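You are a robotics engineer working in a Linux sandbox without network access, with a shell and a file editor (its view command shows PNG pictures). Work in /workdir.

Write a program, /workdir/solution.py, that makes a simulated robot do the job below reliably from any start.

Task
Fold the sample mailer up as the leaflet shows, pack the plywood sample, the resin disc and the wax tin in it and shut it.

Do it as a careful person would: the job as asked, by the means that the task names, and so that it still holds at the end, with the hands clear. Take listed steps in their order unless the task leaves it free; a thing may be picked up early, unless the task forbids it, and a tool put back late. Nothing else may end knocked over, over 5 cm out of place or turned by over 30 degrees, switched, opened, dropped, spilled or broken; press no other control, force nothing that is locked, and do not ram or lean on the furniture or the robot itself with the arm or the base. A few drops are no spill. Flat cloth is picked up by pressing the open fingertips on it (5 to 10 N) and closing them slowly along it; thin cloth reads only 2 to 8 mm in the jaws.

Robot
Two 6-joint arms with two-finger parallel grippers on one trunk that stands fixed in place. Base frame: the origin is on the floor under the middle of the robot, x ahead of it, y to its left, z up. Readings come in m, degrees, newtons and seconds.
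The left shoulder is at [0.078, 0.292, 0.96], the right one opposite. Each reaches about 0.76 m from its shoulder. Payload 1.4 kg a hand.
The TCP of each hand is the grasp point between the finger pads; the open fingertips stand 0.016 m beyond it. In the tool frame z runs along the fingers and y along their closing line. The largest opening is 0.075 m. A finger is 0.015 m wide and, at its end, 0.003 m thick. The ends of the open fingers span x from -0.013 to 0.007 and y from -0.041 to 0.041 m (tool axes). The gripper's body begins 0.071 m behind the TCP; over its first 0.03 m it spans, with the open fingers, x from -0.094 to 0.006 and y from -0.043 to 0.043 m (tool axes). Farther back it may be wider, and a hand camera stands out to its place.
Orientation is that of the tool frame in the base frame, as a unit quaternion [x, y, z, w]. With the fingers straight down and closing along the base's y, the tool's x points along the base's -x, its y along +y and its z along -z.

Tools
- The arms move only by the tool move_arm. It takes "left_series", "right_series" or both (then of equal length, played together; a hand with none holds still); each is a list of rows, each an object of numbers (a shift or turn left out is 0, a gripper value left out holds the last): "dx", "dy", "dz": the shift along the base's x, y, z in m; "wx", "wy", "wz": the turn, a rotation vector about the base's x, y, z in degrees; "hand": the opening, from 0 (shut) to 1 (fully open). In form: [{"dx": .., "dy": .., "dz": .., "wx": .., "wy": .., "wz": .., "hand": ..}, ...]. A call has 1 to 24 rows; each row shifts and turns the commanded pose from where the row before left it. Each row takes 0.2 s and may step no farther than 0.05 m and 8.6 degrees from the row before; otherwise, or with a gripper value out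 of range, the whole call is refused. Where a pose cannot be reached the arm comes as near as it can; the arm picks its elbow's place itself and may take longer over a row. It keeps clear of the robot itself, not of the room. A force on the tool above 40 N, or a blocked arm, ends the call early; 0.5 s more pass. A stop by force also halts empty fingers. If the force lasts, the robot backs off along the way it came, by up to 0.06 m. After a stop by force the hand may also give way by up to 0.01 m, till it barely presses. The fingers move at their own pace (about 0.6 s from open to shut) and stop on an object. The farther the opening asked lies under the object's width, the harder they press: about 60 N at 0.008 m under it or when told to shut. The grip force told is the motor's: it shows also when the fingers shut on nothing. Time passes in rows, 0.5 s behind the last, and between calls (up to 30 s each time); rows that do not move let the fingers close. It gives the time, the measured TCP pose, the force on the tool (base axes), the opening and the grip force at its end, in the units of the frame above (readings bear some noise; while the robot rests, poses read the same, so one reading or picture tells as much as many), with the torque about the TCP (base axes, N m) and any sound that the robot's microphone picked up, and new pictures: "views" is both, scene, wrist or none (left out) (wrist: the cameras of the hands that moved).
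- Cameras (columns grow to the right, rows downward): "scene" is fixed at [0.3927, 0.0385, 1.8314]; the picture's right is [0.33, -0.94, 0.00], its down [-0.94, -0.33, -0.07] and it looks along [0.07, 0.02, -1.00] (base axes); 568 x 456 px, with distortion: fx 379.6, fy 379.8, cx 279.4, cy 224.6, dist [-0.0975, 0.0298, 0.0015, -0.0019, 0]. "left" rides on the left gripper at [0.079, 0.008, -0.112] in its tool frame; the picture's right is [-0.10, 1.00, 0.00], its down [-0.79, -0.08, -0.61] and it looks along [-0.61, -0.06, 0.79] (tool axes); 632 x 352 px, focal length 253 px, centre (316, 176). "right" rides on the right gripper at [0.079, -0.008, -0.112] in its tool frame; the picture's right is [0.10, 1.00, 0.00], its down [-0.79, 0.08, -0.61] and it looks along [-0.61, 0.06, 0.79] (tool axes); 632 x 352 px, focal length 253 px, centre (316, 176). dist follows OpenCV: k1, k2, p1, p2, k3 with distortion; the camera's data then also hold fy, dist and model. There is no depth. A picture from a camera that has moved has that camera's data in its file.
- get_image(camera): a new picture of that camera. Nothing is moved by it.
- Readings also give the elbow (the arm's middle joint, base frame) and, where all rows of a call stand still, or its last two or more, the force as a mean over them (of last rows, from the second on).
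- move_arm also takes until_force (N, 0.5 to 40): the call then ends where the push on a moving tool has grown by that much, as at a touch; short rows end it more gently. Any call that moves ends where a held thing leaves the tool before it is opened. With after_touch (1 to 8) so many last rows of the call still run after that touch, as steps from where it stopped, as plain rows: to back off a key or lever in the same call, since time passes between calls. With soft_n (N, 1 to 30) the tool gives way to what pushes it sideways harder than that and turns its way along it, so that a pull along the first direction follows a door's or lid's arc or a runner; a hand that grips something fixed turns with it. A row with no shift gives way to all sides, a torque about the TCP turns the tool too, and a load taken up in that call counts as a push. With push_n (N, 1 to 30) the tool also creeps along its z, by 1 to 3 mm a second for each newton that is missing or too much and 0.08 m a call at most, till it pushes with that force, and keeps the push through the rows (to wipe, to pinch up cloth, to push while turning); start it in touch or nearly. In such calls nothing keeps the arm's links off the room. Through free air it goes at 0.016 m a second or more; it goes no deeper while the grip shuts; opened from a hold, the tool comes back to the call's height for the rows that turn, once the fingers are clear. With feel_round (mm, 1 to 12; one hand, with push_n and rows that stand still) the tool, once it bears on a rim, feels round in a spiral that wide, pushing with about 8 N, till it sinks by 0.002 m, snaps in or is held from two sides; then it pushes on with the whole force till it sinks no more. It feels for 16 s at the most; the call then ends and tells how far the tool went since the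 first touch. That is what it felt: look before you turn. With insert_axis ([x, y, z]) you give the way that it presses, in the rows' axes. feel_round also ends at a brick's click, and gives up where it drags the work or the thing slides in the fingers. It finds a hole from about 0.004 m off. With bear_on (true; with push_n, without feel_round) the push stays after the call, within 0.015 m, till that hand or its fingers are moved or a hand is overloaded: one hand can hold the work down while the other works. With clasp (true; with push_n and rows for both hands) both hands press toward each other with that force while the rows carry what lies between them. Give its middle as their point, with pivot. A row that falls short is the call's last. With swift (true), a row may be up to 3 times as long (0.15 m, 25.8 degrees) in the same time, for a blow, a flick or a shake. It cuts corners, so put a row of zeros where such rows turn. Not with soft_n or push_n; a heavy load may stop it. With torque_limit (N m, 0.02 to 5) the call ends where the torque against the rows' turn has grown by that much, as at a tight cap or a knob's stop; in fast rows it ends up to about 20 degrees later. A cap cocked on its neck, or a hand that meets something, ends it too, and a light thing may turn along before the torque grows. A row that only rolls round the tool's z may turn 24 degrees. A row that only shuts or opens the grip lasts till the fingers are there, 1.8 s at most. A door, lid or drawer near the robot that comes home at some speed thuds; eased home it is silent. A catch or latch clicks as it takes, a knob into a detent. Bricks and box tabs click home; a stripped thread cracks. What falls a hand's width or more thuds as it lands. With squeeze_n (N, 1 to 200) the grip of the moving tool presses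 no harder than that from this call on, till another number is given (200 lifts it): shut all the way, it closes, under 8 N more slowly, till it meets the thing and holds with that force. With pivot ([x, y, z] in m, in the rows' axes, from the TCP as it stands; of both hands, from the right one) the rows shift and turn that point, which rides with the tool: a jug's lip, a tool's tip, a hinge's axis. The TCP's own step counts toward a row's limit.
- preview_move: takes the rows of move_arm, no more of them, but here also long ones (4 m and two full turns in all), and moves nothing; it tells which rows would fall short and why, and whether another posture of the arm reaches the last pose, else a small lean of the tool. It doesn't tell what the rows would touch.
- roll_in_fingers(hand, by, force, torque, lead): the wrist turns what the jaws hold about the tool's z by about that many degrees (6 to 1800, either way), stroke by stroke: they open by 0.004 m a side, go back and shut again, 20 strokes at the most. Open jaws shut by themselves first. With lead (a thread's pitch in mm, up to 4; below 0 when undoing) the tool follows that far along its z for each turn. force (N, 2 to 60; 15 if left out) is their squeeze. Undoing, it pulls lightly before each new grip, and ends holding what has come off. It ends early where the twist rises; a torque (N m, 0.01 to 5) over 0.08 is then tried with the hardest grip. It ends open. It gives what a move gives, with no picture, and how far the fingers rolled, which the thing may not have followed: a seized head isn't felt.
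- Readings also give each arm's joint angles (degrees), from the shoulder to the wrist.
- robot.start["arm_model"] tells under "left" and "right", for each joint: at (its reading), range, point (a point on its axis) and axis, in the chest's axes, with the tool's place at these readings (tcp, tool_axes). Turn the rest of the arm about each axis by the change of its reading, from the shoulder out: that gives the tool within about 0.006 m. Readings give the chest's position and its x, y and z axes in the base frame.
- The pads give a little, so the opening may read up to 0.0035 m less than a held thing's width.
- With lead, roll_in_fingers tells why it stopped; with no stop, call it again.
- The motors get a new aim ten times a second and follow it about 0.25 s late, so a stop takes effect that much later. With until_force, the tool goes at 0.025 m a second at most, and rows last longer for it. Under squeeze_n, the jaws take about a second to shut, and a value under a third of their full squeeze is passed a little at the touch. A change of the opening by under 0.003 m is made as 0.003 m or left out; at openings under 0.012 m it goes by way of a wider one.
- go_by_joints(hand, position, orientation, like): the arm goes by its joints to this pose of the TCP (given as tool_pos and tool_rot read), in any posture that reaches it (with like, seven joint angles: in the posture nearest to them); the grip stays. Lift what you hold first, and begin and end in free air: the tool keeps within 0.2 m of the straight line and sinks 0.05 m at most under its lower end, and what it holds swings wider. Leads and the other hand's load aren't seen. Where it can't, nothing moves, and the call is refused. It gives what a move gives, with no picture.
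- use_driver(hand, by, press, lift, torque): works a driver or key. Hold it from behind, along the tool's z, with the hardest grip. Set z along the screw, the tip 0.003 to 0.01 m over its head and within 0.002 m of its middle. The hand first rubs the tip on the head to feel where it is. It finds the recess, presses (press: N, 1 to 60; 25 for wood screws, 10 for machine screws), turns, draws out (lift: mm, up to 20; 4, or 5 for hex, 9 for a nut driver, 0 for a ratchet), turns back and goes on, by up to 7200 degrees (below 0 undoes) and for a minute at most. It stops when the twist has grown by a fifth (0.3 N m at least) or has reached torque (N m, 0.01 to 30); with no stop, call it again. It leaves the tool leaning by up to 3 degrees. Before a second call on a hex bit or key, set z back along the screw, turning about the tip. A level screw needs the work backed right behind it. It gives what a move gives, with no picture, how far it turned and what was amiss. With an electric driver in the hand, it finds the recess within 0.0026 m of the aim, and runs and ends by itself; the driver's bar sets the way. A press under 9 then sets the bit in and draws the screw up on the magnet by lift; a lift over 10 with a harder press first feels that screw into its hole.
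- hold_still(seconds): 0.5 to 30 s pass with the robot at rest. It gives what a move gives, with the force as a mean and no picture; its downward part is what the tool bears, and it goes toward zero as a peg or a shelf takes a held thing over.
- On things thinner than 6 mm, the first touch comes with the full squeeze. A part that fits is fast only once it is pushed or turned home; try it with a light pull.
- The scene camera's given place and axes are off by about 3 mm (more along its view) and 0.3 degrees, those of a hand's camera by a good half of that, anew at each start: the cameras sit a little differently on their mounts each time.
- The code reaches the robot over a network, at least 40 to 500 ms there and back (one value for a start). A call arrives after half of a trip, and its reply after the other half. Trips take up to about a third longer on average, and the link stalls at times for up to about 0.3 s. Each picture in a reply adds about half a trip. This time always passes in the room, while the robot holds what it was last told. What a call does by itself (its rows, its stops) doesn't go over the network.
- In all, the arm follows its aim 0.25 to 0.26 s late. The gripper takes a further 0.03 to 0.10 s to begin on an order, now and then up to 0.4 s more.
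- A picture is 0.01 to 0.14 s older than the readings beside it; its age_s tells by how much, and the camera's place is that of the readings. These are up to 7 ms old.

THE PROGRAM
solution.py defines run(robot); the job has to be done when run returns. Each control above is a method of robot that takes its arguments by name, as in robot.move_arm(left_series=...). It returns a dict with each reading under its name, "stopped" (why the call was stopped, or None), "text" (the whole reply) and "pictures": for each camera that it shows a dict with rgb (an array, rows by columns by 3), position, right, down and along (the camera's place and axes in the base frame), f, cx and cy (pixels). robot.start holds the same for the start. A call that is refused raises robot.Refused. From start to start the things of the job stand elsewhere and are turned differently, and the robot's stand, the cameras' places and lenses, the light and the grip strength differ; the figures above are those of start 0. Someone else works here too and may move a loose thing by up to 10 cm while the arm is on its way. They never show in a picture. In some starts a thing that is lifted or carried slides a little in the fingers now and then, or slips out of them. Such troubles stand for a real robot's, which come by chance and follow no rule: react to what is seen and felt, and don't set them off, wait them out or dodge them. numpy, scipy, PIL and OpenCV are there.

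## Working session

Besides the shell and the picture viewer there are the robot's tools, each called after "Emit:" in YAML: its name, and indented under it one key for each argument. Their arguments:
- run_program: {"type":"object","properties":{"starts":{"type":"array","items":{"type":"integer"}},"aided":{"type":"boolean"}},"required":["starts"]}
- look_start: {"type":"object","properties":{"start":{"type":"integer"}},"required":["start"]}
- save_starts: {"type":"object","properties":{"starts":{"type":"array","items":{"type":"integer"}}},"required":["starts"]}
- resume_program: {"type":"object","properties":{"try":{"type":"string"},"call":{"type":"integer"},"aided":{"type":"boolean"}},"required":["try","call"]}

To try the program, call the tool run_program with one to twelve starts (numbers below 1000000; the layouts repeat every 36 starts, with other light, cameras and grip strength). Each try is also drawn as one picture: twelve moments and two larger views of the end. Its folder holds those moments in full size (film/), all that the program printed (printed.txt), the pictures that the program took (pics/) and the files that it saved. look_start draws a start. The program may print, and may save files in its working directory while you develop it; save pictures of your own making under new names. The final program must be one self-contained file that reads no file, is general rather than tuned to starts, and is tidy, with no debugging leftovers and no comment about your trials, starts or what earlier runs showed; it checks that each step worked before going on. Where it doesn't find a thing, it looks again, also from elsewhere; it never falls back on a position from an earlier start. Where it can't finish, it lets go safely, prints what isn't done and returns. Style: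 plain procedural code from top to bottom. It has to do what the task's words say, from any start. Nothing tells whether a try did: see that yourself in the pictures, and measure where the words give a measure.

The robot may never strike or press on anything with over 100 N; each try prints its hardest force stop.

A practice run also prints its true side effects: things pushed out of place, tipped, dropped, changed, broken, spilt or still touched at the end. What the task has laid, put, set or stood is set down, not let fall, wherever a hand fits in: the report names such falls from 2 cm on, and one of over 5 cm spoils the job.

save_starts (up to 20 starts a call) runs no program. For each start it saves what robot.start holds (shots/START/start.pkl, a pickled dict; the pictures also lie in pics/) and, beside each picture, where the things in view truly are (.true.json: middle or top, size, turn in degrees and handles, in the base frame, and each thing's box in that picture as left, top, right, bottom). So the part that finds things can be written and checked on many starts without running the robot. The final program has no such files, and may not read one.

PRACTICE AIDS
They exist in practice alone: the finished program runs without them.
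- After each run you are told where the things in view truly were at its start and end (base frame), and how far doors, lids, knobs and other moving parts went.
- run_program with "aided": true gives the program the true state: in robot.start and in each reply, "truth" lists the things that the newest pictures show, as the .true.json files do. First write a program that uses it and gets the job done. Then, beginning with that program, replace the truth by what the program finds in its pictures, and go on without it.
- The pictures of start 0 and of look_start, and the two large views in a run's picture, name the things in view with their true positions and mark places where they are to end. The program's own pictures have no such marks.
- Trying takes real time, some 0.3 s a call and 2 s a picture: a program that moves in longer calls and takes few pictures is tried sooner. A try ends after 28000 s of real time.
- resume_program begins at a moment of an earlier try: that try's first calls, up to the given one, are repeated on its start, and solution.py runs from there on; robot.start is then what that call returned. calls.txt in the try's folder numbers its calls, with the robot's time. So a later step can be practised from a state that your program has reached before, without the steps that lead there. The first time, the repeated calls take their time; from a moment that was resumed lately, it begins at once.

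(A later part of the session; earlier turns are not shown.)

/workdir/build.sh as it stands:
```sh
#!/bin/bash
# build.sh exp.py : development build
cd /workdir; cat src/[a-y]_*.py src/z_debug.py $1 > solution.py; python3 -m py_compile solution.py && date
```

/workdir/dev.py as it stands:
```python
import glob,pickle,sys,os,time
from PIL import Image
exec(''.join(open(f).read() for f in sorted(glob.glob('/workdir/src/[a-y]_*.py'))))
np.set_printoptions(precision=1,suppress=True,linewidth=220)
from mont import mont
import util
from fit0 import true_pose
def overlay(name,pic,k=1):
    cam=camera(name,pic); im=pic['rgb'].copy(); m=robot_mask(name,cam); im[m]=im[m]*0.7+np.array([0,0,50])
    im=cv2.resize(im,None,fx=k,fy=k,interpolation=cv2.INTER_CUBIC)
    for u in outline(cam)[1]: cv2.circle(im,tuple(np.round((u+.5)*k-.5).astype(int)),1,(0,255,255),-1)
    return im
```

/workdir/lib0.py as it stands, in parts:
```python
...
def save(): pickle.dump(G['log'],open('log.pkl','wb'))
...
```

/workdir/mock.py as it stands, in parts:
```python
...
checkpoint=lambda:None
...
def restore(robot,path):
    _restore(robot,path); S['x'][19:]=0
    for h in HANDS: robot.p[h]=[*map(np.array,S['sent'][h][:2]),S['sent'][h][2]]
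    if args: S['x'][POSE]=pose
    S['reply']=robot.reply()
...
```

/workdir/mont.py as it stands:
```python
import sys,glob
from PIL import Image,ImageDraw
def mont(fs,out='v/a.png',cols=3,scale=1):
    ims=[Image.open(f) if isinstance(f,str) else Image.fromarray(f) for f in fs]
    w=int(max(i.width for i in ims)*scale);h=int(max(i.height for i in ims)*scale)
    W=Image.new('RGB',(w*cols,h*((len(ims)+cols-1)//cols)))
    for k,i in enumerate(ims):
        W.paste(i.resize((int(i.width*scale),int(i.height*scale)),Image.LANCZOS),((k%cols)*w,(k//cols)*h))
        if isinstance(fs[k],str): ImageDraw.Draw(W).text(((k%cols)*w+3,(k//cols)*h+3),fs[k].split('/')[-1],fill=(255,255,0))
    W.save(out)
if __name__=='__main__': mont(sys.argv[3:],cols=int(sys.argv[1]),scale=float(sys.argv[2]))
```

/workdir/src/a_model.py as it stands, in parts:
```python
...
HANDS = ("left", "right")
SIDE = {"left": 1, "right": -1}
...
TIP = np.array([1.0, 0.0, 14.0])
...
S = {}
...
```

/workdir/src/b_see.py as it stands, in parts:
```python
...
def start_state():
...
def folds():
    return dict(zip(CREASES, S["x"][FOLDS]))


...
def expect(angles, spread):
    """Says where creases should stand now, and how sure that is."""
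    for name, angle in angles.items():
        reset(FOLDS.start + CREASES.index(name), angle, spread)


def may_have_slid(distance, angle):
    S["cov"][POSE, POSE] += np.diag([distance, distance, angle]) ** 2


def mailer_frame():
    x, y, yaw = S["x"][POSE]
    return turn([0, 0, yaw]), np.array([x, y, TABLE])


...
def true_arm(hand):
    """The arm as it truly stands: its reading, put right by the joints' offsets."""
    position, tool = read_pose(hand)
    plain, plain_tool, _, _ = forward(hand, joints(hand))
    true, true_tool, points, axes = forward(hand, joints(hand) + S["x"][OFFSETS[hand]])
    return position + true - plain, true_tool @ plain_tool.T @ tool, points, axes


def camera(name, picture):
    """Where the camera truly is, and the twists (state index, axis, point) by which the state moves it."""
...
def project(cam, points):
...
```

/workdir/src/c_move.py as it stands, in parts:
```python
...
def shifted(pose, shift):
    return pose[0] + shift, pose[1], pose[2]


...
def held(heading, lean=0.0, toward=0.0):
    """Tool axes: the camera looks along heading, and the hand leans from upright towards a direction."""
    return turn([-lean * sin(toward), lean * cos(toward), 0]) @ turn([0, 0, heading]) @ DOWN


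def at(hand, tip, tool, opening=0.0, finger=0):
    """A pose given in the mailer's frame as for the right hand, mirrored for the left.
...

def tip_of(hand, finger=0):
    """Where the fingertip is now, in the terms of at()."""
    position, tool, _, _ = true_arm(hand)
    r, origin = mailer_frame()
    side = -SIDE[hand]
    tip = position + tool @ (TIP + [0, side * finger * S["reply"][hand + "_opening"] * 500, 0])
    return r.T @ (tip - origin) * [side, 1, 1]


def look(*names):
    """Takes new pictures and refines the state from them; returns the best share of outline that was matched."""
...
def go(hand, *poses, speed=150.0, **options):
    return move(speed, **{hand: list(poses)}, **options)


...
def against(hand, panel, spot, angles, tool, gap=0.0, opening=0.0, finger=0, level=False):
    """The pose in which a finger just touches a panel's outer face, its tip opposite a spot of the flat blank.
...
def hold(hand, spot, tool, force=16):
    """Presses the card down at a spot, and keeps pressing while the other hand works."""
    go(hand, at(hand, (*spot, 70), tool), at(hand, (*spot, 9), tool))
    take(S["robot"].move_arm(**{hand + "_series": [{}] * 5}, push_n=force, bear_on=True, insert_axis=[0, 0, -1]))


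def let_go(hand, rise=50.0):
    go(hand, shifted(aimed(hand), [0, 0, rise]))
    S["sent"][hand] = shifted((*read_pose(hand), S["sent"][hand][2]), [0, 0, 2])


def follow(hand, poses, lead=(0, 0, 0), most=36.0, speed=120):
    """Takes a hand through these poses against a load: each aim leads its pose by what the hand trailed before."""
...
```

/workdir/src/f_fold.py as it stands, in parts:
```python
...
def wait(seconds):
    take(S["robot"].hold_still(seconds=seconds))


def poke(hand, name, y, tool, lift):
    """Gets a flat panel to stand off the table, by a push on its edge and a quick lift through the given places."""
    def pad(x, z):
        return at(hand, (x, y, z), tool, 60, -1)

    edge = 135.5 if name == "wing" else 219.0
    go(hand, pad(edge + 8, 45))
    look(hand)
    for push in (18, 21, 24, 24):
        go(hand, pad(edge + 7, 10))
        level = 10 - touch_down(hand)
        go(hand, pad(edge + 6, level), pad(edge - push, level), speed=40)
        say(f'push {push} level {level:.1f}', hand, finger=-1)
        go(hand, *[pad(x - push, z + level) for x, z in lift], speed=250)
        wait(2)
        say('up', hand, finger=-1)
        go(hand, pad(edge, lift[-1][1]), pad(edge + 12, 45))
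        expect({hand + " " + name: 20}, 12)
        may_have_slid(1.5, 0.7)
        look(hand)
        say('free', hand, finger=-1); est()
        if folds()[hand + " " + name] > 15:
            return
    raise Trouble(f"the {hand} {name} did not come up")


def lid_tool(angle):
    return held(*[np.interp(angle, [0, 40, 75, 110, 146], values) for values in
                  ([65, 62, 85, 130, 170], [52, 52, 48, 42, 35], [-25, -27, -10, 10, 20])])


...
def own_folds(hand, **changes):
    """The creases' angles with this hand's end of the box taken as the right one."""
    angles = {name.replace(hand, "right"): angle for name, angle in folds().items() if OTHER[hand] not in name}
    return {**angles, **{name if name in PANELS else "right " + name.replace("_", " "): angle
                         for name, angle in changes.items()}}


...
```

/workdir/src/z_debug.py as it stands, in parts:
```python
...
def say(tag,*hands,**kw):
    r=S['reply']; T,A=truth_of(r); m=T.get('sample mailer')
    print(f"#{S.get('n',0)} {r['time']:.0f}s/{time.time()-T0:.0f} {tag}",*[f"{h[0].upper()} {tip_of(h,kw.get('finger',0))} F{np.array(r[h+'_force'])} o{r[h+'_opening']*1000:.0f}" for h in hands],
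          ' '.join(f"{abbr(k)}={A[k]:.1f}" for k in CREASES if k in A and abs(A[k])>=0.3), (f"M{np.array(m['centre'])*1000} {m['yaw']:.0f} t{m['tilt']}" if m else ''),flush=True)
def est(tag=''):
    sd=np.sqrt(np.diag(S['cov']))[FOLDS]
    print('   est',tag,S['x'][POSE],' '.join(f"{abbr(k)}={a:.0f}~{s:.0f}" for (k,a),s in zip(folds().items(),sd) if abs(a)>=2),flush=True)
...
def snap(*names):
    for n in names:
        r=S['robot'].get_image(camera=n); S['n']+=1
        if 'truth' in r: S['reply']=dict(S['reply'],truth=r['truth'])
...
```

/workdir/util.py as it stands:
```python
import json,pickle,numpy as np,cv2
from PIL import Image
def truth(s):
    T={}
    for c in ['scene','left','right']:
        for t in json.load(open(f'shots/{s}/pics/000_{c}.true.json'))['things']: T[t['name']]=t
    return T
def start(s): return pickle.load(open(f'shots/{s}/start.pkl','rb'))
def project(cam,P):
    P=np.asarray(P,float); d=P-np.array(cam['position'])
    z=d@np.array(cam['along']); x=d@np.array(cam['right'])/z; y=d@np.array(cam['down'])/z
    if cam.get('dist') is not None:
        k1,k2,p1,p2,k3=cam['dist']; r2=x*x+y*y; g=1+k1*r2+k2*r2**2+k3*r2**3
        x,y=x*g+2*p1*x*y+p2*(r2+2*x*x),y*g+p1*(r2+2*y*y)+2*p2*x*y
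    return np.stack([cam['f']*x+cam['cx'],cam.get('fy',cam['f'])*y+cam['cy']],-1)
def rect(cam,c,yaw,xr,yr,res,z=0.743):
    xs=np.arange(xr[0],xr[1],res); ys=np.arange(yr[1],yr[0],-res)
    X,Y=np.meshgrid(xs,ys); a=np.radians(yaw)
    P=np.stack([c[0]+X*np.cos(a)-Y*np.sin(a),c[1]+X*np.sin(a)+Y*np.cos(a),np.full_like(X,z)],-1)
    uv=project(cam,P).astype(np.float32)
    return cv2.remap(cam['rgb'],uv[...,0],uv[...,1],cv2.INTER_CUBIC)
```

```bash
cd /workdir && head -32 runs/036_start15/printed.txt | cut -c1-230; ls runs/036_start15/pics | grep -v json | tail -14 | tr '\n' ' '
```

```text
#111 150s/153 hold R [41.1 -6.3  2.8] F[ -5.6 -11.7  28.3] o0 front=79.4 back=78.6 lid=1.3 LFE=-0.9 LW=26.7 RFE=-0.8 RBE=-1.1 M[394.  88. 741.] -90 t0
   est  [391.9  92.3 -89.7] front=80~1 back=79~1 lid=2~1 LW=28~1
#112 152s/158 before L [120.1  75.9  15.7] F[ 1.2 -0.3  1.6] o0 front=79.4 back=78.6 lid=1.3 LBE=-1.1 LW=26.7 RFE=-0.8 RBE=-1.1 M[394.  89. 741.] -90 t0
#114 153s/164 miss [-3.2  1.1  1.2] lead [-2.5  0.9  1. ] L [122.   50.1  20. ] F[ 5.8  1.5 -3.7] o0 front=79.4 back=81.6 lid=0.9 LFE=-0.9 LBE=19.8 LW=26.7 RFE=-0.8 RBE=-1.1 M[394.  89. 741.] -90 t0
#116 154s/168 miss [-2.2 -2.8 -0.6] lead [-4.3 -1.3  0.5] L [120.6  37.   24.2] F[ 5.1  1.7 -3.6] o0 front=79.4 back=81.8 lid=0.6 LFE=-0.9 LBE=39.5 LW=26.7 RFE=-0.8 RBE=-1.1 M[394.  89. 741.] -90 t0
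#118 156s/172 miss [-0.1 -0.6 -0.7] lead [-4.4 -1.9 -0.1] L [109.7  26.7  25.9] F[ 3.   2.  -1.7] o0 front=79.4 back=81.8 lid=0.6 LFE=-0.8 LBE=66.6 LW=26.7 RFE=-0.8 RBE=-1.1 M[394.  89. 741.] -90 t0
#120 157s/176 miss [ 2.  -0.3  0.2] lead [-2.8 -2.1  0.1] L [96.9 21.  25.7] F[ 2.7  0.7 -1.8] o0 front=79.4 back=81.8 lid=0.5 LFE=-0.8 LBE=89.7 LW=26.7 RFE=-0.8 RBE=-1.1 M[394.  89. 741.] -90 t0
#122 159s/180 miss [ 4.3 -0.3 -0.9] lead [ 0.7 -2.4 -0.6] L [85.1 20.8 26.4] F[-2.4  1.6  1.9] o0 front=79.4 back=80.4 lid=0.5 LFE=-0.8 LBE=107.8 LW=26.7 RFE=-0.8 RBE=-1.1 M[394.  89. 741.] -90 t0
#124 160s/183 miss [2.4 1.3 0.9] lead [ 2.6 -1.3  0.1] L [74.  29.1 23.3] F[ 0.8  0.5 -0.8] o0 front=79.4 back=79.0 lid=0.5 LFE=-0.8 LBE=131.0 LW=26.7 RFE=-0.8 RBE=-1.1 M[394.  89. 741.] -90 t0
#126 161s/187 miss [-0.   1.2  1.2] lead [ 2.6 -0.4  1. ] L [70.1 36.1 22. ] F[-3.7  3.3  2.2] o0 front=79.4 back=71.7 lid=0.5 LFE=-0.8 LBE=143.1 LW=26.7 RFE=-0.8 RBE=-1.1 M[394.  89. 741.] -90 t0
#128 162s/191 miss [ 0.3 -0.3  0.7] lead [ 2.8 -0.6  1.6] L [70.9 36.8 22.3] F[-0.9  1.  -1.6] o0 front=79.4 back=71.5 lid=0.5 LFE=-0.8 LBE=143.1 LW=26.7 RFE=-0.8 RBE=-1.1 M[394.  89. 741.] -90 t0
#129 166s/196 held L [70.9 36.9 22.3] F[-1.5  0.7 -0.2] o0 front=79.4 back=71.2 lid=0.5 LFE=-0.8 LBE=143.2 LW=26.7 RFE=-0.8 RBE=-1.0 M[394.  89. 741.] -90 t0
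#133 170s/205 back ear L [166.5  27.4  76.1] F[ 0.7 -0.1 -2.9] o0 front=79.4 back=71.2 lid=0.5 LFE=-0.8 LBE=83.1 LW=26.7 RFE=-0.8 RBE=-1.0 M[394.  90. 741.] -90 t0
   est  [393.7  91.5 -90.1] front=80~4 back=70~1 LBE=92~8 LW=28~1
#134 172s/208 before L [121.6 -73.   14.7] F[1.1 0.4 2.3] o0 front=79.4 back=71.2 lid=0.5 LFE=-0.8 LBE=83.1 RFE=-0.8 RBE=-1.0 M[394.  90. 741.] -90 t0
#136 174s/211 miss [3.4 1.2 0.4] lead [2.7 1.  0.3] L [121.1 -48.1  19.1] F[-3.7  0.6  2.2] o0 front=80.5 back=71.2 lid=0.5 LFE=22.6 LBE=83.1 RFE=-0.8 RBE=-1.0 M[394.  90. 741.] -90 t0
#138 175s/214 miss [ 2.7 -0.1  0.9] lead [4.9 0.9 1. ] L [115.2 -34.1  20.8] F[-3.8  0.8 -0.2] o0 front=82.2 back=71.2 lid=0.5 LFE=43.5 LBE=83.1 LW=26.7 RFE=-0.8 RBE=-1.0 M[394.  90. 741.] -90 t0
#140 176s/219 miss [ 0.3 -0.2  2. ] lead [5.2 0.7 2.6] L [107.4 -25.5  20.7] F[-4.1 -0.1  0.8] o0 front=85.6 back=71.2 lid=0.5 LFE=67.3 LBE=83.1 LW=26.7 RFE=-0.8 RBE=-1.0 M[394.  90. 741.] -90 t0
#142 177s/223 miss [-1.9 -2.   1.2] lead [ 3.6 -0.9  3.5] L [ 98.8 -20.1  22. ] F[-1.1  1.  -0.4] o0 front=85.5 back=71.2 lid=0.5 LFE=90.5 LBE=83.1 LW=26.7 RFE=-0.8 RBE=-1.0 M[394.  90. 741.] -90 t0
#144 178s/228 miss [-3.5 -1.8 -1.5] lead [ 0.8 -2.3  2.3] L [ 88.  -19.6  24.5] F[ 3.6  1.7 -2. ] o0 front=77.3 back=71.2 lid=0.5 LFE=110.8 LBE=83.1 LW=26.7 RFE=-0.8 RBE=-1.0 M[394.  90. 741.] -90 t0
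#146 179s/232 miss [-3.4  1.2 -1.2] lead [-1.9 -1.4  1.3] L [ 76.7 -23.7  23.6] F[ 2.3  1.2 -2.3] o0 front=74.4 back=71.2 lid=0.5 LFE=131.5 LBE=83.1 LW=26.7 RFE=-0.8 RBE=-1.0 M[394.  90. 741.] -90 t0
#148 180s/237 miss [-0.7  1.5 -0.8] lead [-2.5 -0.2  0.7] L [ 71.2 -31.3  22.3] F[ 3.4  1.3 -1.9] o0 front=72.5 back=71.2 lid=0.5 LFE=148.7 LBE=83.1 LW=26.7 RFE=-0.8 RBE=-1.0 M[394.  90. 741.] -90 t0
#150 182s/242 miss [-0.9  0.3  0.1] lead [-3.3  0.1  0.7] L [ 71.5 -32.2  21.2] F[0.6 1.2 0.7] o0 front=72.5 back=71.2 lid=0.5 LFE=150.6 LBE=83.1 LW=26.7 RFE=-0.8 RBE=-1.0 M[394.  90. 741.] -90 t0
#151 186s/250 held L [ 71.3 -32.5  21.1] F[0.5 1.5 0.4] o0 front=72.5 back=71.2 lid=0.5 LFE=151.3 LBE=83.1 LW=26.7 RFE=-0.8 RBE=-1.0 M[395.  90. 741.] -90 t0
#155 188s/261 front ear L [164.2 -29.4  70.3] F[ 0.8 -0.2 -2.9] o0 front=72.5 back=71.2 LFE=87.7 LBE=83.1 LW=26.7 RFE=-0.8 RBE=-1.0 M[395.  91. 741.] -90 t0
   est  [392.9  92.4 -90.1] front=80~4 back=70~1 lid=2~1 LFE=92~8 LBE=93~8 LW=28~1
   checkpoint 155
#162 204s/289 hold L [36.7 -8.5  3.8] F[-1.8  6.2 26.2] o0 front=72.5 back=71.2 lid=0.5 LFE=87.7 LBE=83.1 LW=26.7 M[395.  91. 741.] -90 t0
   est  [394.5  93.  -89.1] front=74~1 back=69~1 lid=2~1 LFE=92~8 LBE=93~8 LW=28~1
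#163 207s/294 before R [122.9  81.    9.4] F[-3.2 -1.2  2.4] o0 front=72.5 back=71.2 LFE=87.7 LBE=83.1 RBE=-1.0 RT=1.2 M[395.  91. 741.] -90 t0
#172 219s/322 held R [70.8 41.3 23.3] F[-2.9 -1.1  1.5] o0 front=72.5 back=66.1 lid=0.5 LFE=87.7 LBE=83.1 RFE=-0.8 RBE=151.5 RT=1.2 M[395.  90. 741.] -90 t0
#176 222s/333 back ear R [169.9  34.8  77.4] F[ 3.2  0.4 -2.9] o0 front=72.5 back=66.1 LFE=87.7 LBE=83.1 RBE=87.4 RT=1.2 M[395.  90. 741.] -90 t0
166_scene.png 168_scene.png 170_scene.png 172_scene.png 174_scene.png 176_scene.png 178_scene.png 182_left.png 183_scene.png 191_right.png 205_right.png 207_scene.png 221_right.png 222_scene.png 
```

```bash
cd /workdir
cat >> src/f_fold.py <<'EOF'


def push_front(hand, angles, seconds):
    """Bends the front wall in through these angles."""
    tool = held(180, 38, 0)

    def pose(angle, gap=0.0):
        spot = (38, -46.5 - np.interp(angle, [28, 60, 90], [26, 38, 47]))
        return against(hand, "front", spot, own_folds(hand, front=angle), tool, gap, level=True)

    start = folds()["front"]
    go(hand, shifted(pose(start, 12), [0, 0, 50]), pose(start, 12))
    follow(hand, map(pose, angles), mailer_frame()[0] @ [0, 12 if start < 50 else 3, 0])
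    wait(seconds)
    say('held', hand)
    go(hand, *[pose(angle, 4) for angle in (130, 110, 90, 70) if angle < angles[-1]])
    go(hand, at(hand, (100, -100, 90), tool))
    expect({"front": 81}, 4)


def push_back(hand, angles, seconds):
    """Bends the back wall in through these angles, by a push on the far corner of the flap."""
    def pose(angle, gap=0.0):
        bent = np.interp(angle, [start, start + 20], [0, 10 if start < 55 else 4])
        return against(hand, "flap", (64, 215), own_folds(hand, back=angle, lid=bent), lid_tool(angle), gap)

    start, outward = folds()["back"], mailer_frame()[0] @ [-SIDE[hand], 0, 0]
    go(hand, at(hand, (200, 60, 150), lid_tool(start)), shifted(pose(start, 14), 100 * outward), pose(start, 14))
    follow(hand, map(pose, angles))
    wait(seconds)
    say('held', hand)
    go(hand, *[pose(angle, 4) for angle in (125, 105, 85, 65) if angle < angles[-1]])
    go(hand, shifted(pose(65, 4), 110 * outward))
    expect({"back": 79, "lid": 2}, 4)


def roll_side(hand):
    """Raises a side's outer wall, rolls the inner wall over the ears and squeezes its tab into the slot."""
    def pose(total, gap=0.0):
        outer = min(90.0, max(0.0, total - bent - 10))
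        rest = total - outer
        angles = own_folds(hand, outer=outer, top=min(90.0, 0.7 * rest), inner=rest - min(90.0, 0.7 * rest))
        tool = held(90, *[np.interp(total, [20, 60, 100, 135], values)
                          for values in ([52, 42, 32, 29], [-10, -25, -60, -90])])
        tip = local(hand, against(hand, "right inner", (202, -4), angles, tool, gap, 0, 1))
        opening = np.interp(total, [120, 165], [0, 55]) if total < 180 else 102 - tip[0]
        return at(hand, tip, tool, opening, 1)

    bent = folds()[hand + " top"] + folds()[hand + " inner"]
    start = bent + folds()[hand + " outer"]
    go(hand, at(hand, (250, -4, 50), held(90, 52, -10)), at(hand, (232, -4, 7), held(90, 52, -10)))
    say('before', hand)
    lead = follow(hand, [pose(total) for total in (start + 10, 55, 75, 95, 115, 135, 155, 175, 195, 215, 235, 250)])
    tool = held(90, 29, -90)
    go(hand, at(hand, (95, -4, 20), tool, 18))
    say('near', hand)
    go(hand, at(hand, (95, -4, 20), tool, 0), squeeze_n=25)
    wait(1)
    snap('scene'); say('squeezed', hand)
    go(hand, at(hand, (95, -4, 20), tool, 34), at(hand, (95, -4, 20), tool, 34), squeeze_n=200)
    go(hand, at(hand, (95, -30, 80), tool, 34), at(hand, (170, -30, 100), tool, 34))
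    expect({hand + " " + name: 90 for name in ("outer", "top", "inner")}, 3)
EOF
python3 - <<'EOF'
s=open('/workdir/src/c_move.py').read()
s=s.replace('''def tip_of(hand, finger=0):
    """Where the fingertip is now, in the terms of at()."""
    position, tool, _, _ = true_arm(hand)
    r, origin = mailer_frame()
    side = -SIDE[hand]
    tip = position + tool @ (TIP + [0, side * finger * S["reply"][hand + "_opening"] * 500, 0])
    return r.T @ (tip - origin) * [side, 1, 1]
''','''def local(hand, pose, finger=0):
    """Where the fingertip is in this pose, in the terms of at()."""
    r, origin = mailer_frame()
    side = -SIDE[hand]
    return r.T @ (pose[0] + pose[1] @ (TIP + [0, side * finger * pose[2] / 2, 0]) - origin) * [side, 1, 1]


def tip_of(hand, finger=0):
    return local(hand, (*true_arm(hand)[:2], S["reply"][hand + "_opening"] * 1000), finger)
''')
open('/workdir/src/c_move.py','w').write(s)
s=open('/workdir/src/f_fold.py').read()
s=s.replace('''        expect({hand + " " + name: 20}, 12)
''','''        expect({hand + " " + name: 20}, 12)
        if name == "top":
            expect({hand + " outer": 2, hand + " inner": 2}, 3)
''').replace('''if folds()[hand + " " + name] > 15:''','''if sum(folds()[hand + " " + crease] for crease in (["wing"] if name == "wing" else ["outer", "top", "inner"])) > 15:''')
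open('/workdir/src/f_fold.py','w').write(s)
EOF
cat > exp.py <<'EOF'


def experiment(robot):
    restore(robot,'/workdir/runs/036_start15/state_190.pkl'); S['talk']=0
    a,b='left','right'
    let_go(a,40); hold(a,(45,-14),held(180,30,0),25); may_have_slid(1,1)
    push_back(b,(80,90,96),0.5)
    go(b,at(b,(200,0,130),held(120,38,0)),at(b,(130,-90,90),held(180,38,0)))
    push_front(b,(84,93),0.5)
    go(b,at(b,(200,-40,110),held(130,20,0)),at(b,(227,0,70),held(90,5,0),60,-1))
    look('scene'); say('stood',b); est()
    poke(b,'top',0,held(90,5,0),[(210,30),(195,62)])
    checkpoint()
    let_go(a,70); go(a,at(a,(190,-30,110),held(180,30,0)),at(a,(190,-30,110),held(90,30,-70))); hold(a,(52,-4),held(90,30,-70),25)
    may_have_slid(1,1); look(a,b); say('hold',a); est()
    checkpoint(); S['talk']=1
    roll_side(b); look('scene',b); say('rolled',b); est()
    checkpoint()
EOF
./build.sh exp.py && python3 mock.py -p
```

```text
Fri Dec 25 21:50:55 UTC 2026
  WARN ['experiment:838', 'hold:608'] {'l bottom/finger': 2}
  WARN ['experiment:838', 'hold:609'] {'l bottom/finger': -1}
  WARN ['push_back:743', 'follow:621'] {'r flap/finger': 0}
  WARN ['experiment:839', 'push_back:746'] {'r flap/finger': 0}
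  WARN ['push_front:727', 'follow:621'] {'r front/finger': -1}
  WARN ['experiment:841', 'push_front:730'] {'r front/finger': -1}
   !! 211 touch
  WARN ['experiment:844', 'poke:645'] {'r right top/finger': 3, 'r right inner/finger': -1, 'r right outer/finger': 2, 'r right wing/finger': -1, 'r right wing/body': 1}
  WARN ['experiment:844', 'poke:647'] {'r right wing/finger': -1, 'r right wing/body': -1}
  WARN ['experiment:846', 'hold:608'] {'l bottom/finger': 2}
  WARN ['experiment:846', 'hold:609'] {'l bottom/finger': -1}
  WARN ['roll_side:767', 'follow:621'] {'r right inner/finger': -1}
  WARN ['experiment:849', 'roll_side:771'] {'r right front ear/finger': -1}
mock ok, sim time 69
```

```bash
cd /workdir && sed -i "s/at(b,(227,0,70),held(90,5,0),60,-1)/at(b,(227,-22,70),held(90,24,-78),60,-1)/; s/poke(b,'top',0,held(90,5,0)/poke(b,'top',-22,held(90,24,-78)/" exp.py && ./build.sh exp.py && python3 mock.py -p | grep -v "bottom/finger"; grep -n "poke" runs/029*/solution.py runs/030*/solution.py | tail -5
```

```text
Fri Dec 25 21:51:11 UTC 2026
  WARN ['push_back:743', 'follow:621'] {'r flap/finger': 0}
  WARN ['experiment:839', 'push_back:746'] {'r flap/finger': 0}
  WARN ['push_front:727', 'follow:621'] {'r front/finger': -1}
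  WARN ['experiment:841', 'push_front:730'] {'r front/finger': -1}
  WARN ['poke:644', 'touch_down:510'] {'r right top/finger': 2, 'r right inner/finger': 2}
   !! 211 touch
  WARN ['experiment:844', 'poke:645'] {'r right top/finger': 0, 'r right inner/finger': -1, 'r right outer/finger': 1}
  WARN ['roll_side:767', 'follow:621'] {'r right inner/finger': -1}
  WARN ['experiment:849', 'roll_side:771'] {'r right front ear/finger': -1}
mock ok, sim time 69
```

```bash
cd /workdir && sed -i "s/held(90,24,-78)/held(90,24,-75)/g" exp.py && ./build.sh exp.py
```

```text
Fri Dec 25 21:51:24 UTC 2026
```

Emit:
resume_program:
  try: "036_start15"
  call: 190
  aided: true

```text
start 15: the program ran to its end; ended at 321 s after 67 calls; force stops 2, the hardest at 46 N; side effects: sample box is still touched; picture: runs/037_start15/film.png
truly, at the start (base frame, m): sample mailer middle [0.393, 0.075, 0.741], turned -89.0 degrees; plywood sample middle [0.452, -0.227, 0.749], turned -45.0 degrees; sample mailer inside top [0.397, 0.075, 0.743], turned -89.0 degrees; resin disc middle [0.531, -0.104, 0.748], turned 92.0 degrees; wax tin middle [0.273, 0.337, 0.749], turned 83.0 degrees; sample mailer right front ear middle [0.32, -0.041, 0.741], turned to -0.0 degrees (shut 90.0, open 0.0); sample mailer left front ear middle [0.318, 0.189, 0.741], turned to -0.0 degrees (shut 90.0, open 0.0); sample mailer left outer wall middle [0.392, 0.202, 0.741], turned to -0.0 degrees (shut 90.0, open 0.0); sample mailer right outer wall middle [0.394, -0.053, 0.741], turned to -0.0 degrees (shut 90.0, open 0.0); sample mailer right wall top middle [0.395, -0.085, 0.741], turned to -0.0 degrees (shut 90.0, open 0.0); sample mailer left wall top middle [0.392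, 0.235, 0.741], turned to -0.0 degrees (shut 90.0, open 0.0); sample mailer right inner wall middle [0.395, -0.116, 0.741], turned to -0.0 degrees (shut 90.0, open 0.0); sample mailer front wall middle [0.318, 0.074, 0.741], turned to 0.0 degrees (shut 90.0, open 0.0); sample mailer left inner wall middle [0.391, 0.266, 0.741], turned to -0.0 degrees (shut 90.0, open 0.0); sample mailer left back ear middle [0.466, 0.191, 0.741], turned to 0.0 degrees (shut 90.0, open 0.0); sample mailer back wall middle [0.469, 0.076, 0.741], turned to -0.0 degrees (shut 90.0, open 0.0)
truly, at the end (base frame, m): sample mailer middle [0.378, 0.09, 0.741], turned -101.0 degrees; plywood sample middle [0.452, -0.227, 0.749], turned -45.0 degrees; sample mailer inside top [0.382, 0.089, 0.743], turned -101.0 degrees; resin disc middle [0.531, -0.104, 0.748], turned 92.0 degrees; wax tin middle [0.273, 0.337, 0.749], turned 83.0 degrees; sample mailer left front ear middle [0.361, 0.191, 0.774], turned to 87.5 degrees (shut 90.0, open 0.0); sample mailer left back ear middle [0.43, 0.179, 0.773], turned to 82.9 degrees (shut 90.0, open 0.0); sample mailer left outer wall middle [0.402, 0.215, 0.742], turned to 0.4 degrees (shut 90.0, open 0.0); sample mailer front wall middle [0.324, 0.101, 0.769], turned to 71.8 degrees (shut 90.0, open 0.0); sample mailer back wall middle [0.431, 0.08, 0.77], turned to 75.6 degrees (shut 90.0, open 0.0); sample mailer left wall top middle [0.409, 0.247, 0.742], turned to 0.0 degrees (shut 90.0, open 0.0); sample mailer right front ear middle [0.324, 0.003, 0.774], turned to 87.5 degrees (shut 90.0, open 0.0); sample mailer right wall top middle [0.348, -0.067, 0.742], turned to 0.8 degrees (shut 90.0, open 0.0); sample mailer right inner wall middle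 [0.342, -0.098, 0.743], turned to 0.6 degrees (shut 90.0, open 0.0); sample mailer left lid wing middle [0.46, 0.182, 0.843], turned to 26.7 degrees (shut 90.0, open 0.0); sample mailer right lid wing middle [0.418, -0.024, 0.844], turned to 34.4 degrees (shut 90.0, open 0.0)
truly, parts that move: sample mailer right front ear turns from 90 (shut) to 0 (open) degrees: -0 at the start, -0.8 to 160.2 on the way, 87.5 at the end; sample mailer left front ear turns from 90 (shut) to 0 (open) degrees: -0 at the start, -0.9 to 151.3 on the way, 87.5 at the end; sample mailer left outer wall turns from 90 (shut) to 0 (open) degrees: -0 at the start, -0 to 5.1 on the way, 0.4 at the end; sample mailer right outer wall turns from 90 (shut) to 0 (open) degrees: -0 at the start, -0.2 to 0.4 on the way, 0.2 at the end; sample mailer right wall top turns from 90 (shut) to 0 (open) degrees: -0 at the start, -0 to 2.7 on the way, 0.8 at the end; sample mailer left wall top turns from 90 (shut) to 0 (open) degrees: -0 at the start, -0 to -0 on the way, 0 at the end; sample mailer right inner wall turns from 90 (shut) to 0 (open) degrees: -0 at the start, -0 to 0.6 on the way, 0.6 at the end; sample mailer front wall turns from 90 (shut) to 0 (open) degrees: 0 at the start, 0 to 85.6 on the way, 71.8 at the end
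 LO=0.3 RFE=92.5 RBE=87.3 RW=34.4 RO=0.4 M[381.  97. 741.] -101 t0
#235 300s/344 miss [-0.  -0.8 -1.1] lead [2.6 0.6 1.2] R [ 83.3  -4.1 104.1] F[-2.4 -3.9 -0.2] o0 front=71.3 back=75.9 lid=-0.6 LFE=87.5 LBE=82.9 LW=26.7 LO=0.3 RFE=92.5 RBE=87.3 RW=34.4 RO=0.4 M[381.  97. 741.] -101 t0
#237 302s/346 miss [-1.1 -0.   0. ] lead [1.7 0.6 1.2] R [79.8 -3.  96.2] F[-2.4 -5.8 -0.6] o18 front=71.3 back=75.9 lid=-0.6 LFE=87.5 LBE=82.9 LW=26.7 LO=0.3 RFE=92.5 RBE=87.3 RW=34.4 RO=0.4 M[381.  97. 741.] -101 t0
#239 304s/349 miss [-1.8  0.7 -0.5] lead [0.2 1.2 0.8] R [82.  -2.1 85.5] F[0.3 0.1 0.3] o43 front=71.3 back=75.9 LFE=87.5 LBE=82.9 LW=26.7 LO=0.3 RFE=92.5 RBE=87.3 RW=34.4 RO=0.4 RT=0.8 M[381.  97. 741.] -101 t0
#241 305s/352 miss [0.8 0.5 0.4] lead [0.9 1.6 1.2] R [82.3 -4.7 70.1] F[-0.4 -0.1  1.9] o55 front=71.3 back=75.9 LFE=87.5 LBE=82.9 LW=26.7 LO=0.3 RFE=92.5 RBE=87.3 RW=34.4 RO=0.4 RT=0.8 M[381.  97. 741.] -101 t0
#243 307s/355 miss [0.8 0.9 1.4] lead [1.5 2.3 2.3] R [78.7 -4.6 53.7] F[-1.6 -1.6  0.4] o49 front=71.3 back=75.9 LFE=87.5 LBE=82.9 LO=0.3 RFE=92.5 RBE=87.3 RW=34.4 RO=0.4 RT=0.8 RI=0.6 M[381.  97. 741.] -101 t0
#245 309s/357 miss [ 0.4  0.2 -0.5] lead [1.8 2.5 1.9] R [80.2 -4.4 40.8] F[-1.5 -2.1  1.2] o45 front=71.3 back=75.9 LFE=87.5 LBE=82.9 LO=0.3 RFE=92.5 RBE=87.3 RW=34.4 RO=0.4 RT=0.8 RI=0.6 M[381.  97. 741.] -101 t0
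#247 310s/360 miss [ 0.8 -0.5  1.9] lead [2.4 2.1 3.4] R [84.2 -4.9 27.2] F[-0.5  0.   0.3] o35 front=71.3 back=75.9 LFE=87.5 LBE=82.9 LO=0.3 RFE=92.5 RBE=87.3 RW=34.4 RO=0.4 RT=0.8 RI=0.6 M[381.  97. 741.] -102 t0
#249 312s/364 miss [-0.1 -0.5  0.4] lead [2.4 1.7 3.7] R [88.7 -4.1 23.1] F[0.3 1.5 0.3] o26 front=71.3 back=75.9 LFE=87.5 LBE=82.9 LO=0.3 RFE=92.5 RBE=87.3 RW=34.4 RO=0.4 RT=0.8 RI=0.6 M[381.  97. 741.] -102 t0
#250 313s/367 near R [96.8 -5.  16.1] F[ 0.7  1.4 -0.4] o18 front=71.4 back=75.9 LFE=87.5 LBE=82.9 LO=0.3 RFE=84.3 RBE=87.3 RW=34.4 RO=0.4 RT=0.8 RI=0.6 M[381.  97. 741.] -102 t0
#253 317s/378 squeezed R [95.  -4.1 16.8] F[ 1.4  2.1 -0.8] o2 front=71.8 back=75.6 LFE=87.5 LBE=82.9 LO=0.4 RFE=87.6 RBE=87.2 RW=34.4 RT=0.8 RI=0.6 M[378.  90. 742.] -101 t0
   pic 256 scene 0.0
   pic 257 right 0.5
#257 320s/389 rolled R [169.5 -31.7  97.2] F[1.1 3.8 0.3] o34 front=71.8 back=75.6 LFE=87.5 LBE=82.9 LW=26.7 LO=0.4 RFE=87.5 RW=34.4 RT=0.8 RI=0.6 M[378.  90. 741.] -101 t0
   est  [ 378.5   89.8 -100.7] front=73~1 back=81~1 lid=7~2 LFE=84~2 LBE=86~2 LW=28~1 RFE=94~8 RBE=84~3 RO=90~1 RT=90~3 RI=90~3
   checkpoint 257
```

```bash
cd /workdir && head -22 runs/037_start15/printed.txt | cut -c1-330; cat runs/037_start15/calls.txt | sed -n '190,232p' | cut -c1-150
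```

```text
   !! 195 ['the left forearm leant on something, up to 5 N']
   !! 196 ['the left forearm leant on something, up to 10 N']
   !! 197 ['the left forearm leant on something, up to 14 N']
   !! 198 ['the left forearm leant on something, up to 11 N']
#198 252s/231 held R [ 66.3  41.9 171.7] F[11.1 -9.3  7.4] o0 front=71.3 back=78.1 lid=2.2 flap=6.7 LFE=87.7 LBE=83.0 LW=26.7 LO=5.1 M[370.  93. 747.] -106 t4
   !! 199 ['the left forearm leant on something, up to 11 N']
#205 264s/264 held R [ 38.7 -48.2  48.5] F[-1.1  0.4 -0.3] o0 front=71.3 back=79.1 lid=1.3 LFE=87.6 LBE=83.0 LO=0.9 RFE=92.6 RBE=87.4 RO=0.3 M[370.  93. 741.] -106 t0
   pic 209 scene 0.0
#209 270s/281 stood R [198.9 -23.3  72. ] F[ 2.9  1.4 -0.4] o60 front=71.3 back=79.1 LFE=87.6 LBE=83.0 LO=0.8 RBE=87.4 RO=0.3 RT=0.8 M[371.  92. 741.] -106 t0
   est  [393.6  93.8 -88.6] front=81~4 back=79~4 lid=2~4 LFE=92~8 LBE=93~8 LW=28~1 RFE=94~8 RBE=94~8
   pic 211 right 0.0
#214 275s/295 push 18 level 2.5 R [223.8 -24.6   2.5] F[ -5.  -19.6   9.1] o58 front=71.3 back=79.2 lid=1.2 LBE=83.0 LW=26.7 LO=0.8 RBE=87.4 RW=-1.9 RT=0.8 M[371.  92. 741.] -106 t0
#216 279s/305 up R [182.8 -26.5  62.8] F[-0.3 -1.6 -2.1] o60 front=71.3 back=76.7 LBE=83.0 LW=26.7 LO=0.6 RFE=92.6 RBE=87.3 RW=66.3 RT=0.6 M[379.  92. 741.] -102 t0
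   pic 218 right 0.0
#218 280s/310 free R [232.4 -21.6  45.8] F[-0.3  0.6  1.1] o60 front=71.3 back=76.9 lid=-0.7 LBE=83.0 LW=26.7 LO=0.6 RBE=87.3 RW=34.5 RT=0.5 M[379.  92. 741.] -102 t0
   est  [393.6  93.8 -88.6] front=81~4 back=79~4 lid=2~4 LFE=92~8 LBE=93~8 LW=28~1 RFE=94~8 RBE=94~8 RO=2~3 RT=20~12 RI=2~3
   checkpoint 218
   !! 222 ['stopped in row 4 (left hand): the force on the tool passed its limit at 46 N (the readings are from after the stop); the commanded pose is now the measured one']
   pic 224 right 0.7
#224 290s/326 hold L [57.1 -3.5  7.1] F[0.2 0.1 6.4] o0 front=71.3 back=76.9 lid=-0.7 LBE=83.0 LW=26.7 LO=0.6 RBE=87.3 RW=34.5 RT=0.5 M[379.  92. 741.] -102 t0
   est  [ 378.4   89.7 -101. ] front=73~1 back=82~1 lid=6~3 LFE=84~2 LBE=86~2 LW=28~1 RFE=94~8 RBE=85~3 RT=4~3
   checkpoint 224
190 239.1 s get_image
191 240.3 s move_arm
192 242.0 s move_arm
193 243.7 s move_arm
194 247.0 s move_arm
195 248.5 s move_arm
196 249.6 s move_arm
197 250.8 s move_arm
198 251.9 s hold_still
199 253.9 s move_arm
200 255.4 s move_arm
201 258.7 s move_arm
202 260.6 s move_arm
203 261.7 s move_arm
204 262.7 s move_arm
205 263.9 s hold_still
206 265.0 s move_arm
207 266.3 s move_arm
208 269.6 s move_arm
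209 269.8 s get_image
210 270.9 s move_arm
211 271.1 s get_image
212 272.3 s move_arm
213 273.9 s move_arm
214 275.4 s move_arm
215 276.5 s move_arm
216 279.2 s hold_still
217 280.5 s move_arm
218 280.7 s get_image
219 282.1 s move_arm
220 286.2 s move_arm
221 288.5 s move_arm
222 290.1 s move_arm
223 290.4 s get_image
224 290.7 s get_image
225 293.1 s move_arm
226 294.4 s move_arm
227 294.6 s get_image
228 296.2 s move_arm
229 296.5 s get_image
230 297.7 s move_arm
231 297.8 s get_image
232 299.0 s move_arm
```

View /workdir/runs/037_start15/film.png

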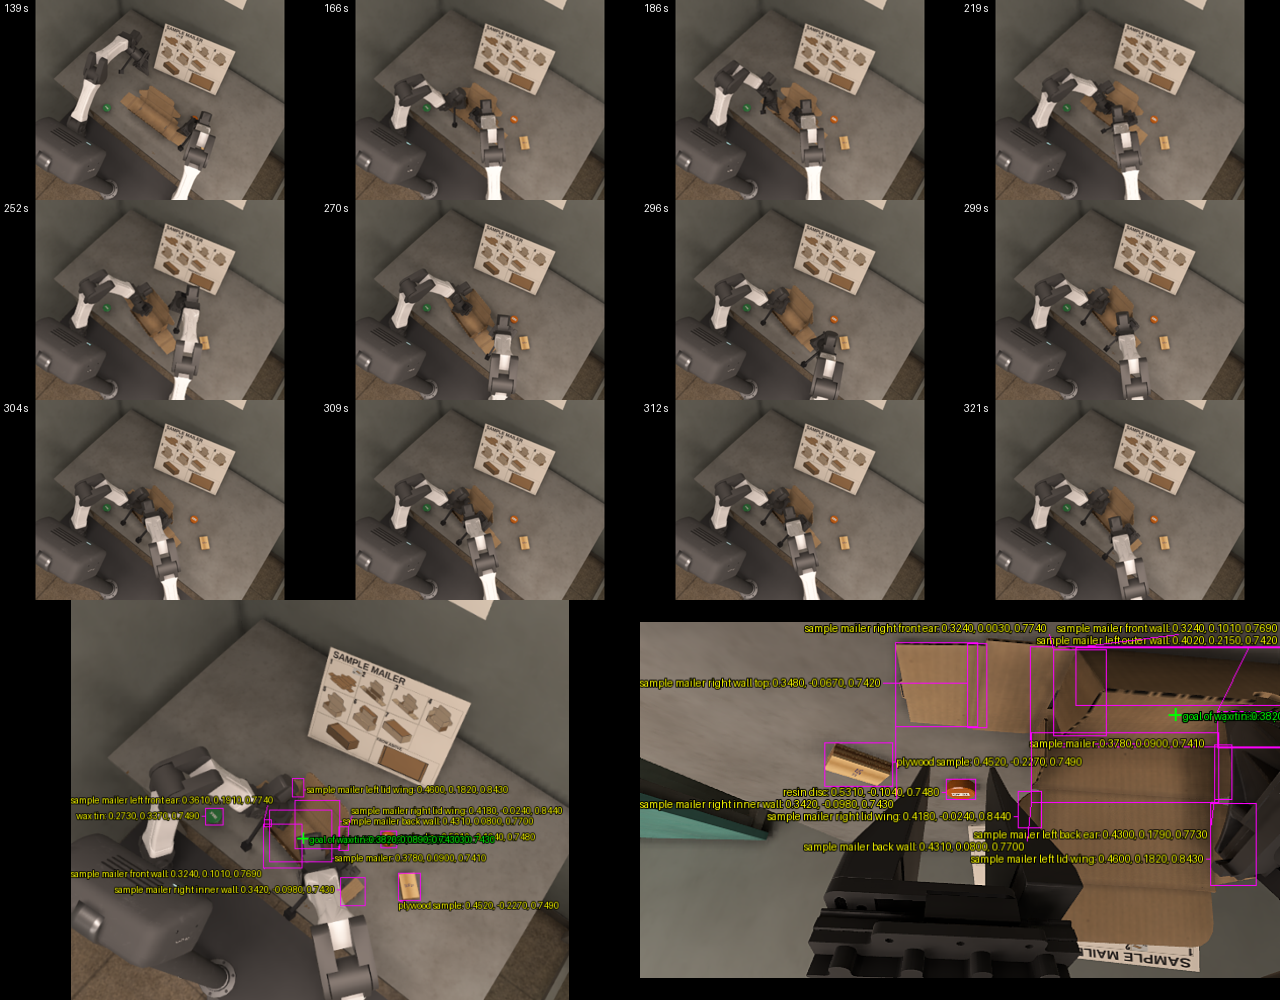

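```bash
cd /workdir && ls runs/037_start15/film/ && python3 - <<'EOF'
from PIL import Image
import glob
fs=sorted(glob.glob('/workdir/runs/037_start15/film/*'))
ims=[Image.open(fs[i]) for i in (3,4,5)]
print(ims[0].size)
W=Image.new('RGB',(1500,560))
for k,i in enumerate(ims):
    s=i.width/568
    W.paste(i.crop((int(60*s),int(110*s),int(360*s),int(446*s))).resize((500,560),Image.LANCZOS),(k*500,0))
W.save('/workdir/v/a.png')
EOF
```

```text
00_139s.png
01_166s.png
02_186s.png
03_219s.png
04_252s.png
05_270s.png
06_296s.png
07_299s.png
08_304s.png
09_309s.png
10_312s.png
11_321s.png
(640, 400)
```

View /workdir/v/a.png

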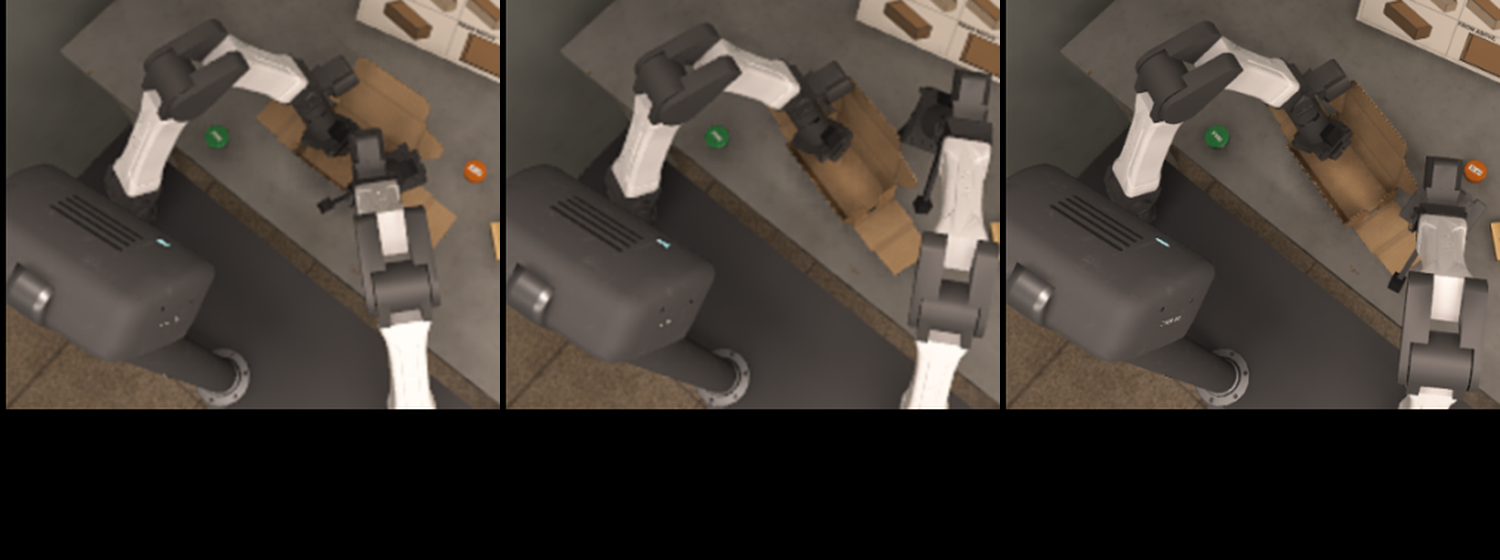

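```bash
cd /workdir && cat > d7.py <<'EOF'
exec(open('/workdir/dev.py').read())
out=[]
for run,k in (('037_start15',0),('035_start15',-2)):
    L=[l for l in pickle.load(open(f'runs/{run}/log.pkl','rb')) if l['name']=='scene'][0]
    start_state(); S['x']=L['x']; S['reply']=L['reply']
    cam=camera('scene',L['picture']); K=5
    im=cv2.resize(L['picture']['rgb'],None,fx=K,fy=K,interpolation=cv2.INTER_CUBIC); im=np.clip(im*1.7,0,255).astype(np.uint8)
    for h in HANDS:
        p,t,J,A=true_arm(h); ax=A[4]*SIDE[h]; I=im.copy()
        for d in (-50,0,50,100):
            u=project(cam,J[4]+ax*d); cv2.circle(I,tuple(np.round((u+.5)*K).astype(int)),4,(0,255,255),-1)
        side=np.cross(ax,[0,0,1]); side/=np.linalg.norm(side)
        for d in (-30,30):
            u=project(cam,J[4]+ax*70+side*d); cv2.circle(I,tuple(np.round((u+.5)*K).astype(int)),3,(255,0,0),-1)
        u=project(cam,J[3]); cv2.circle(I,tuple(np.round((u+.5)*K).astype(int)),4,(0,255,0),-1)
        u=np.round(project(cam,J[4])*K).astype(int); out.append(I[u[1]-230:u[1]+230,u[0]-200:u[0]+200])
mont(out,cols=4)
EOF
python3 d7.py
```

```text
(no output)
```

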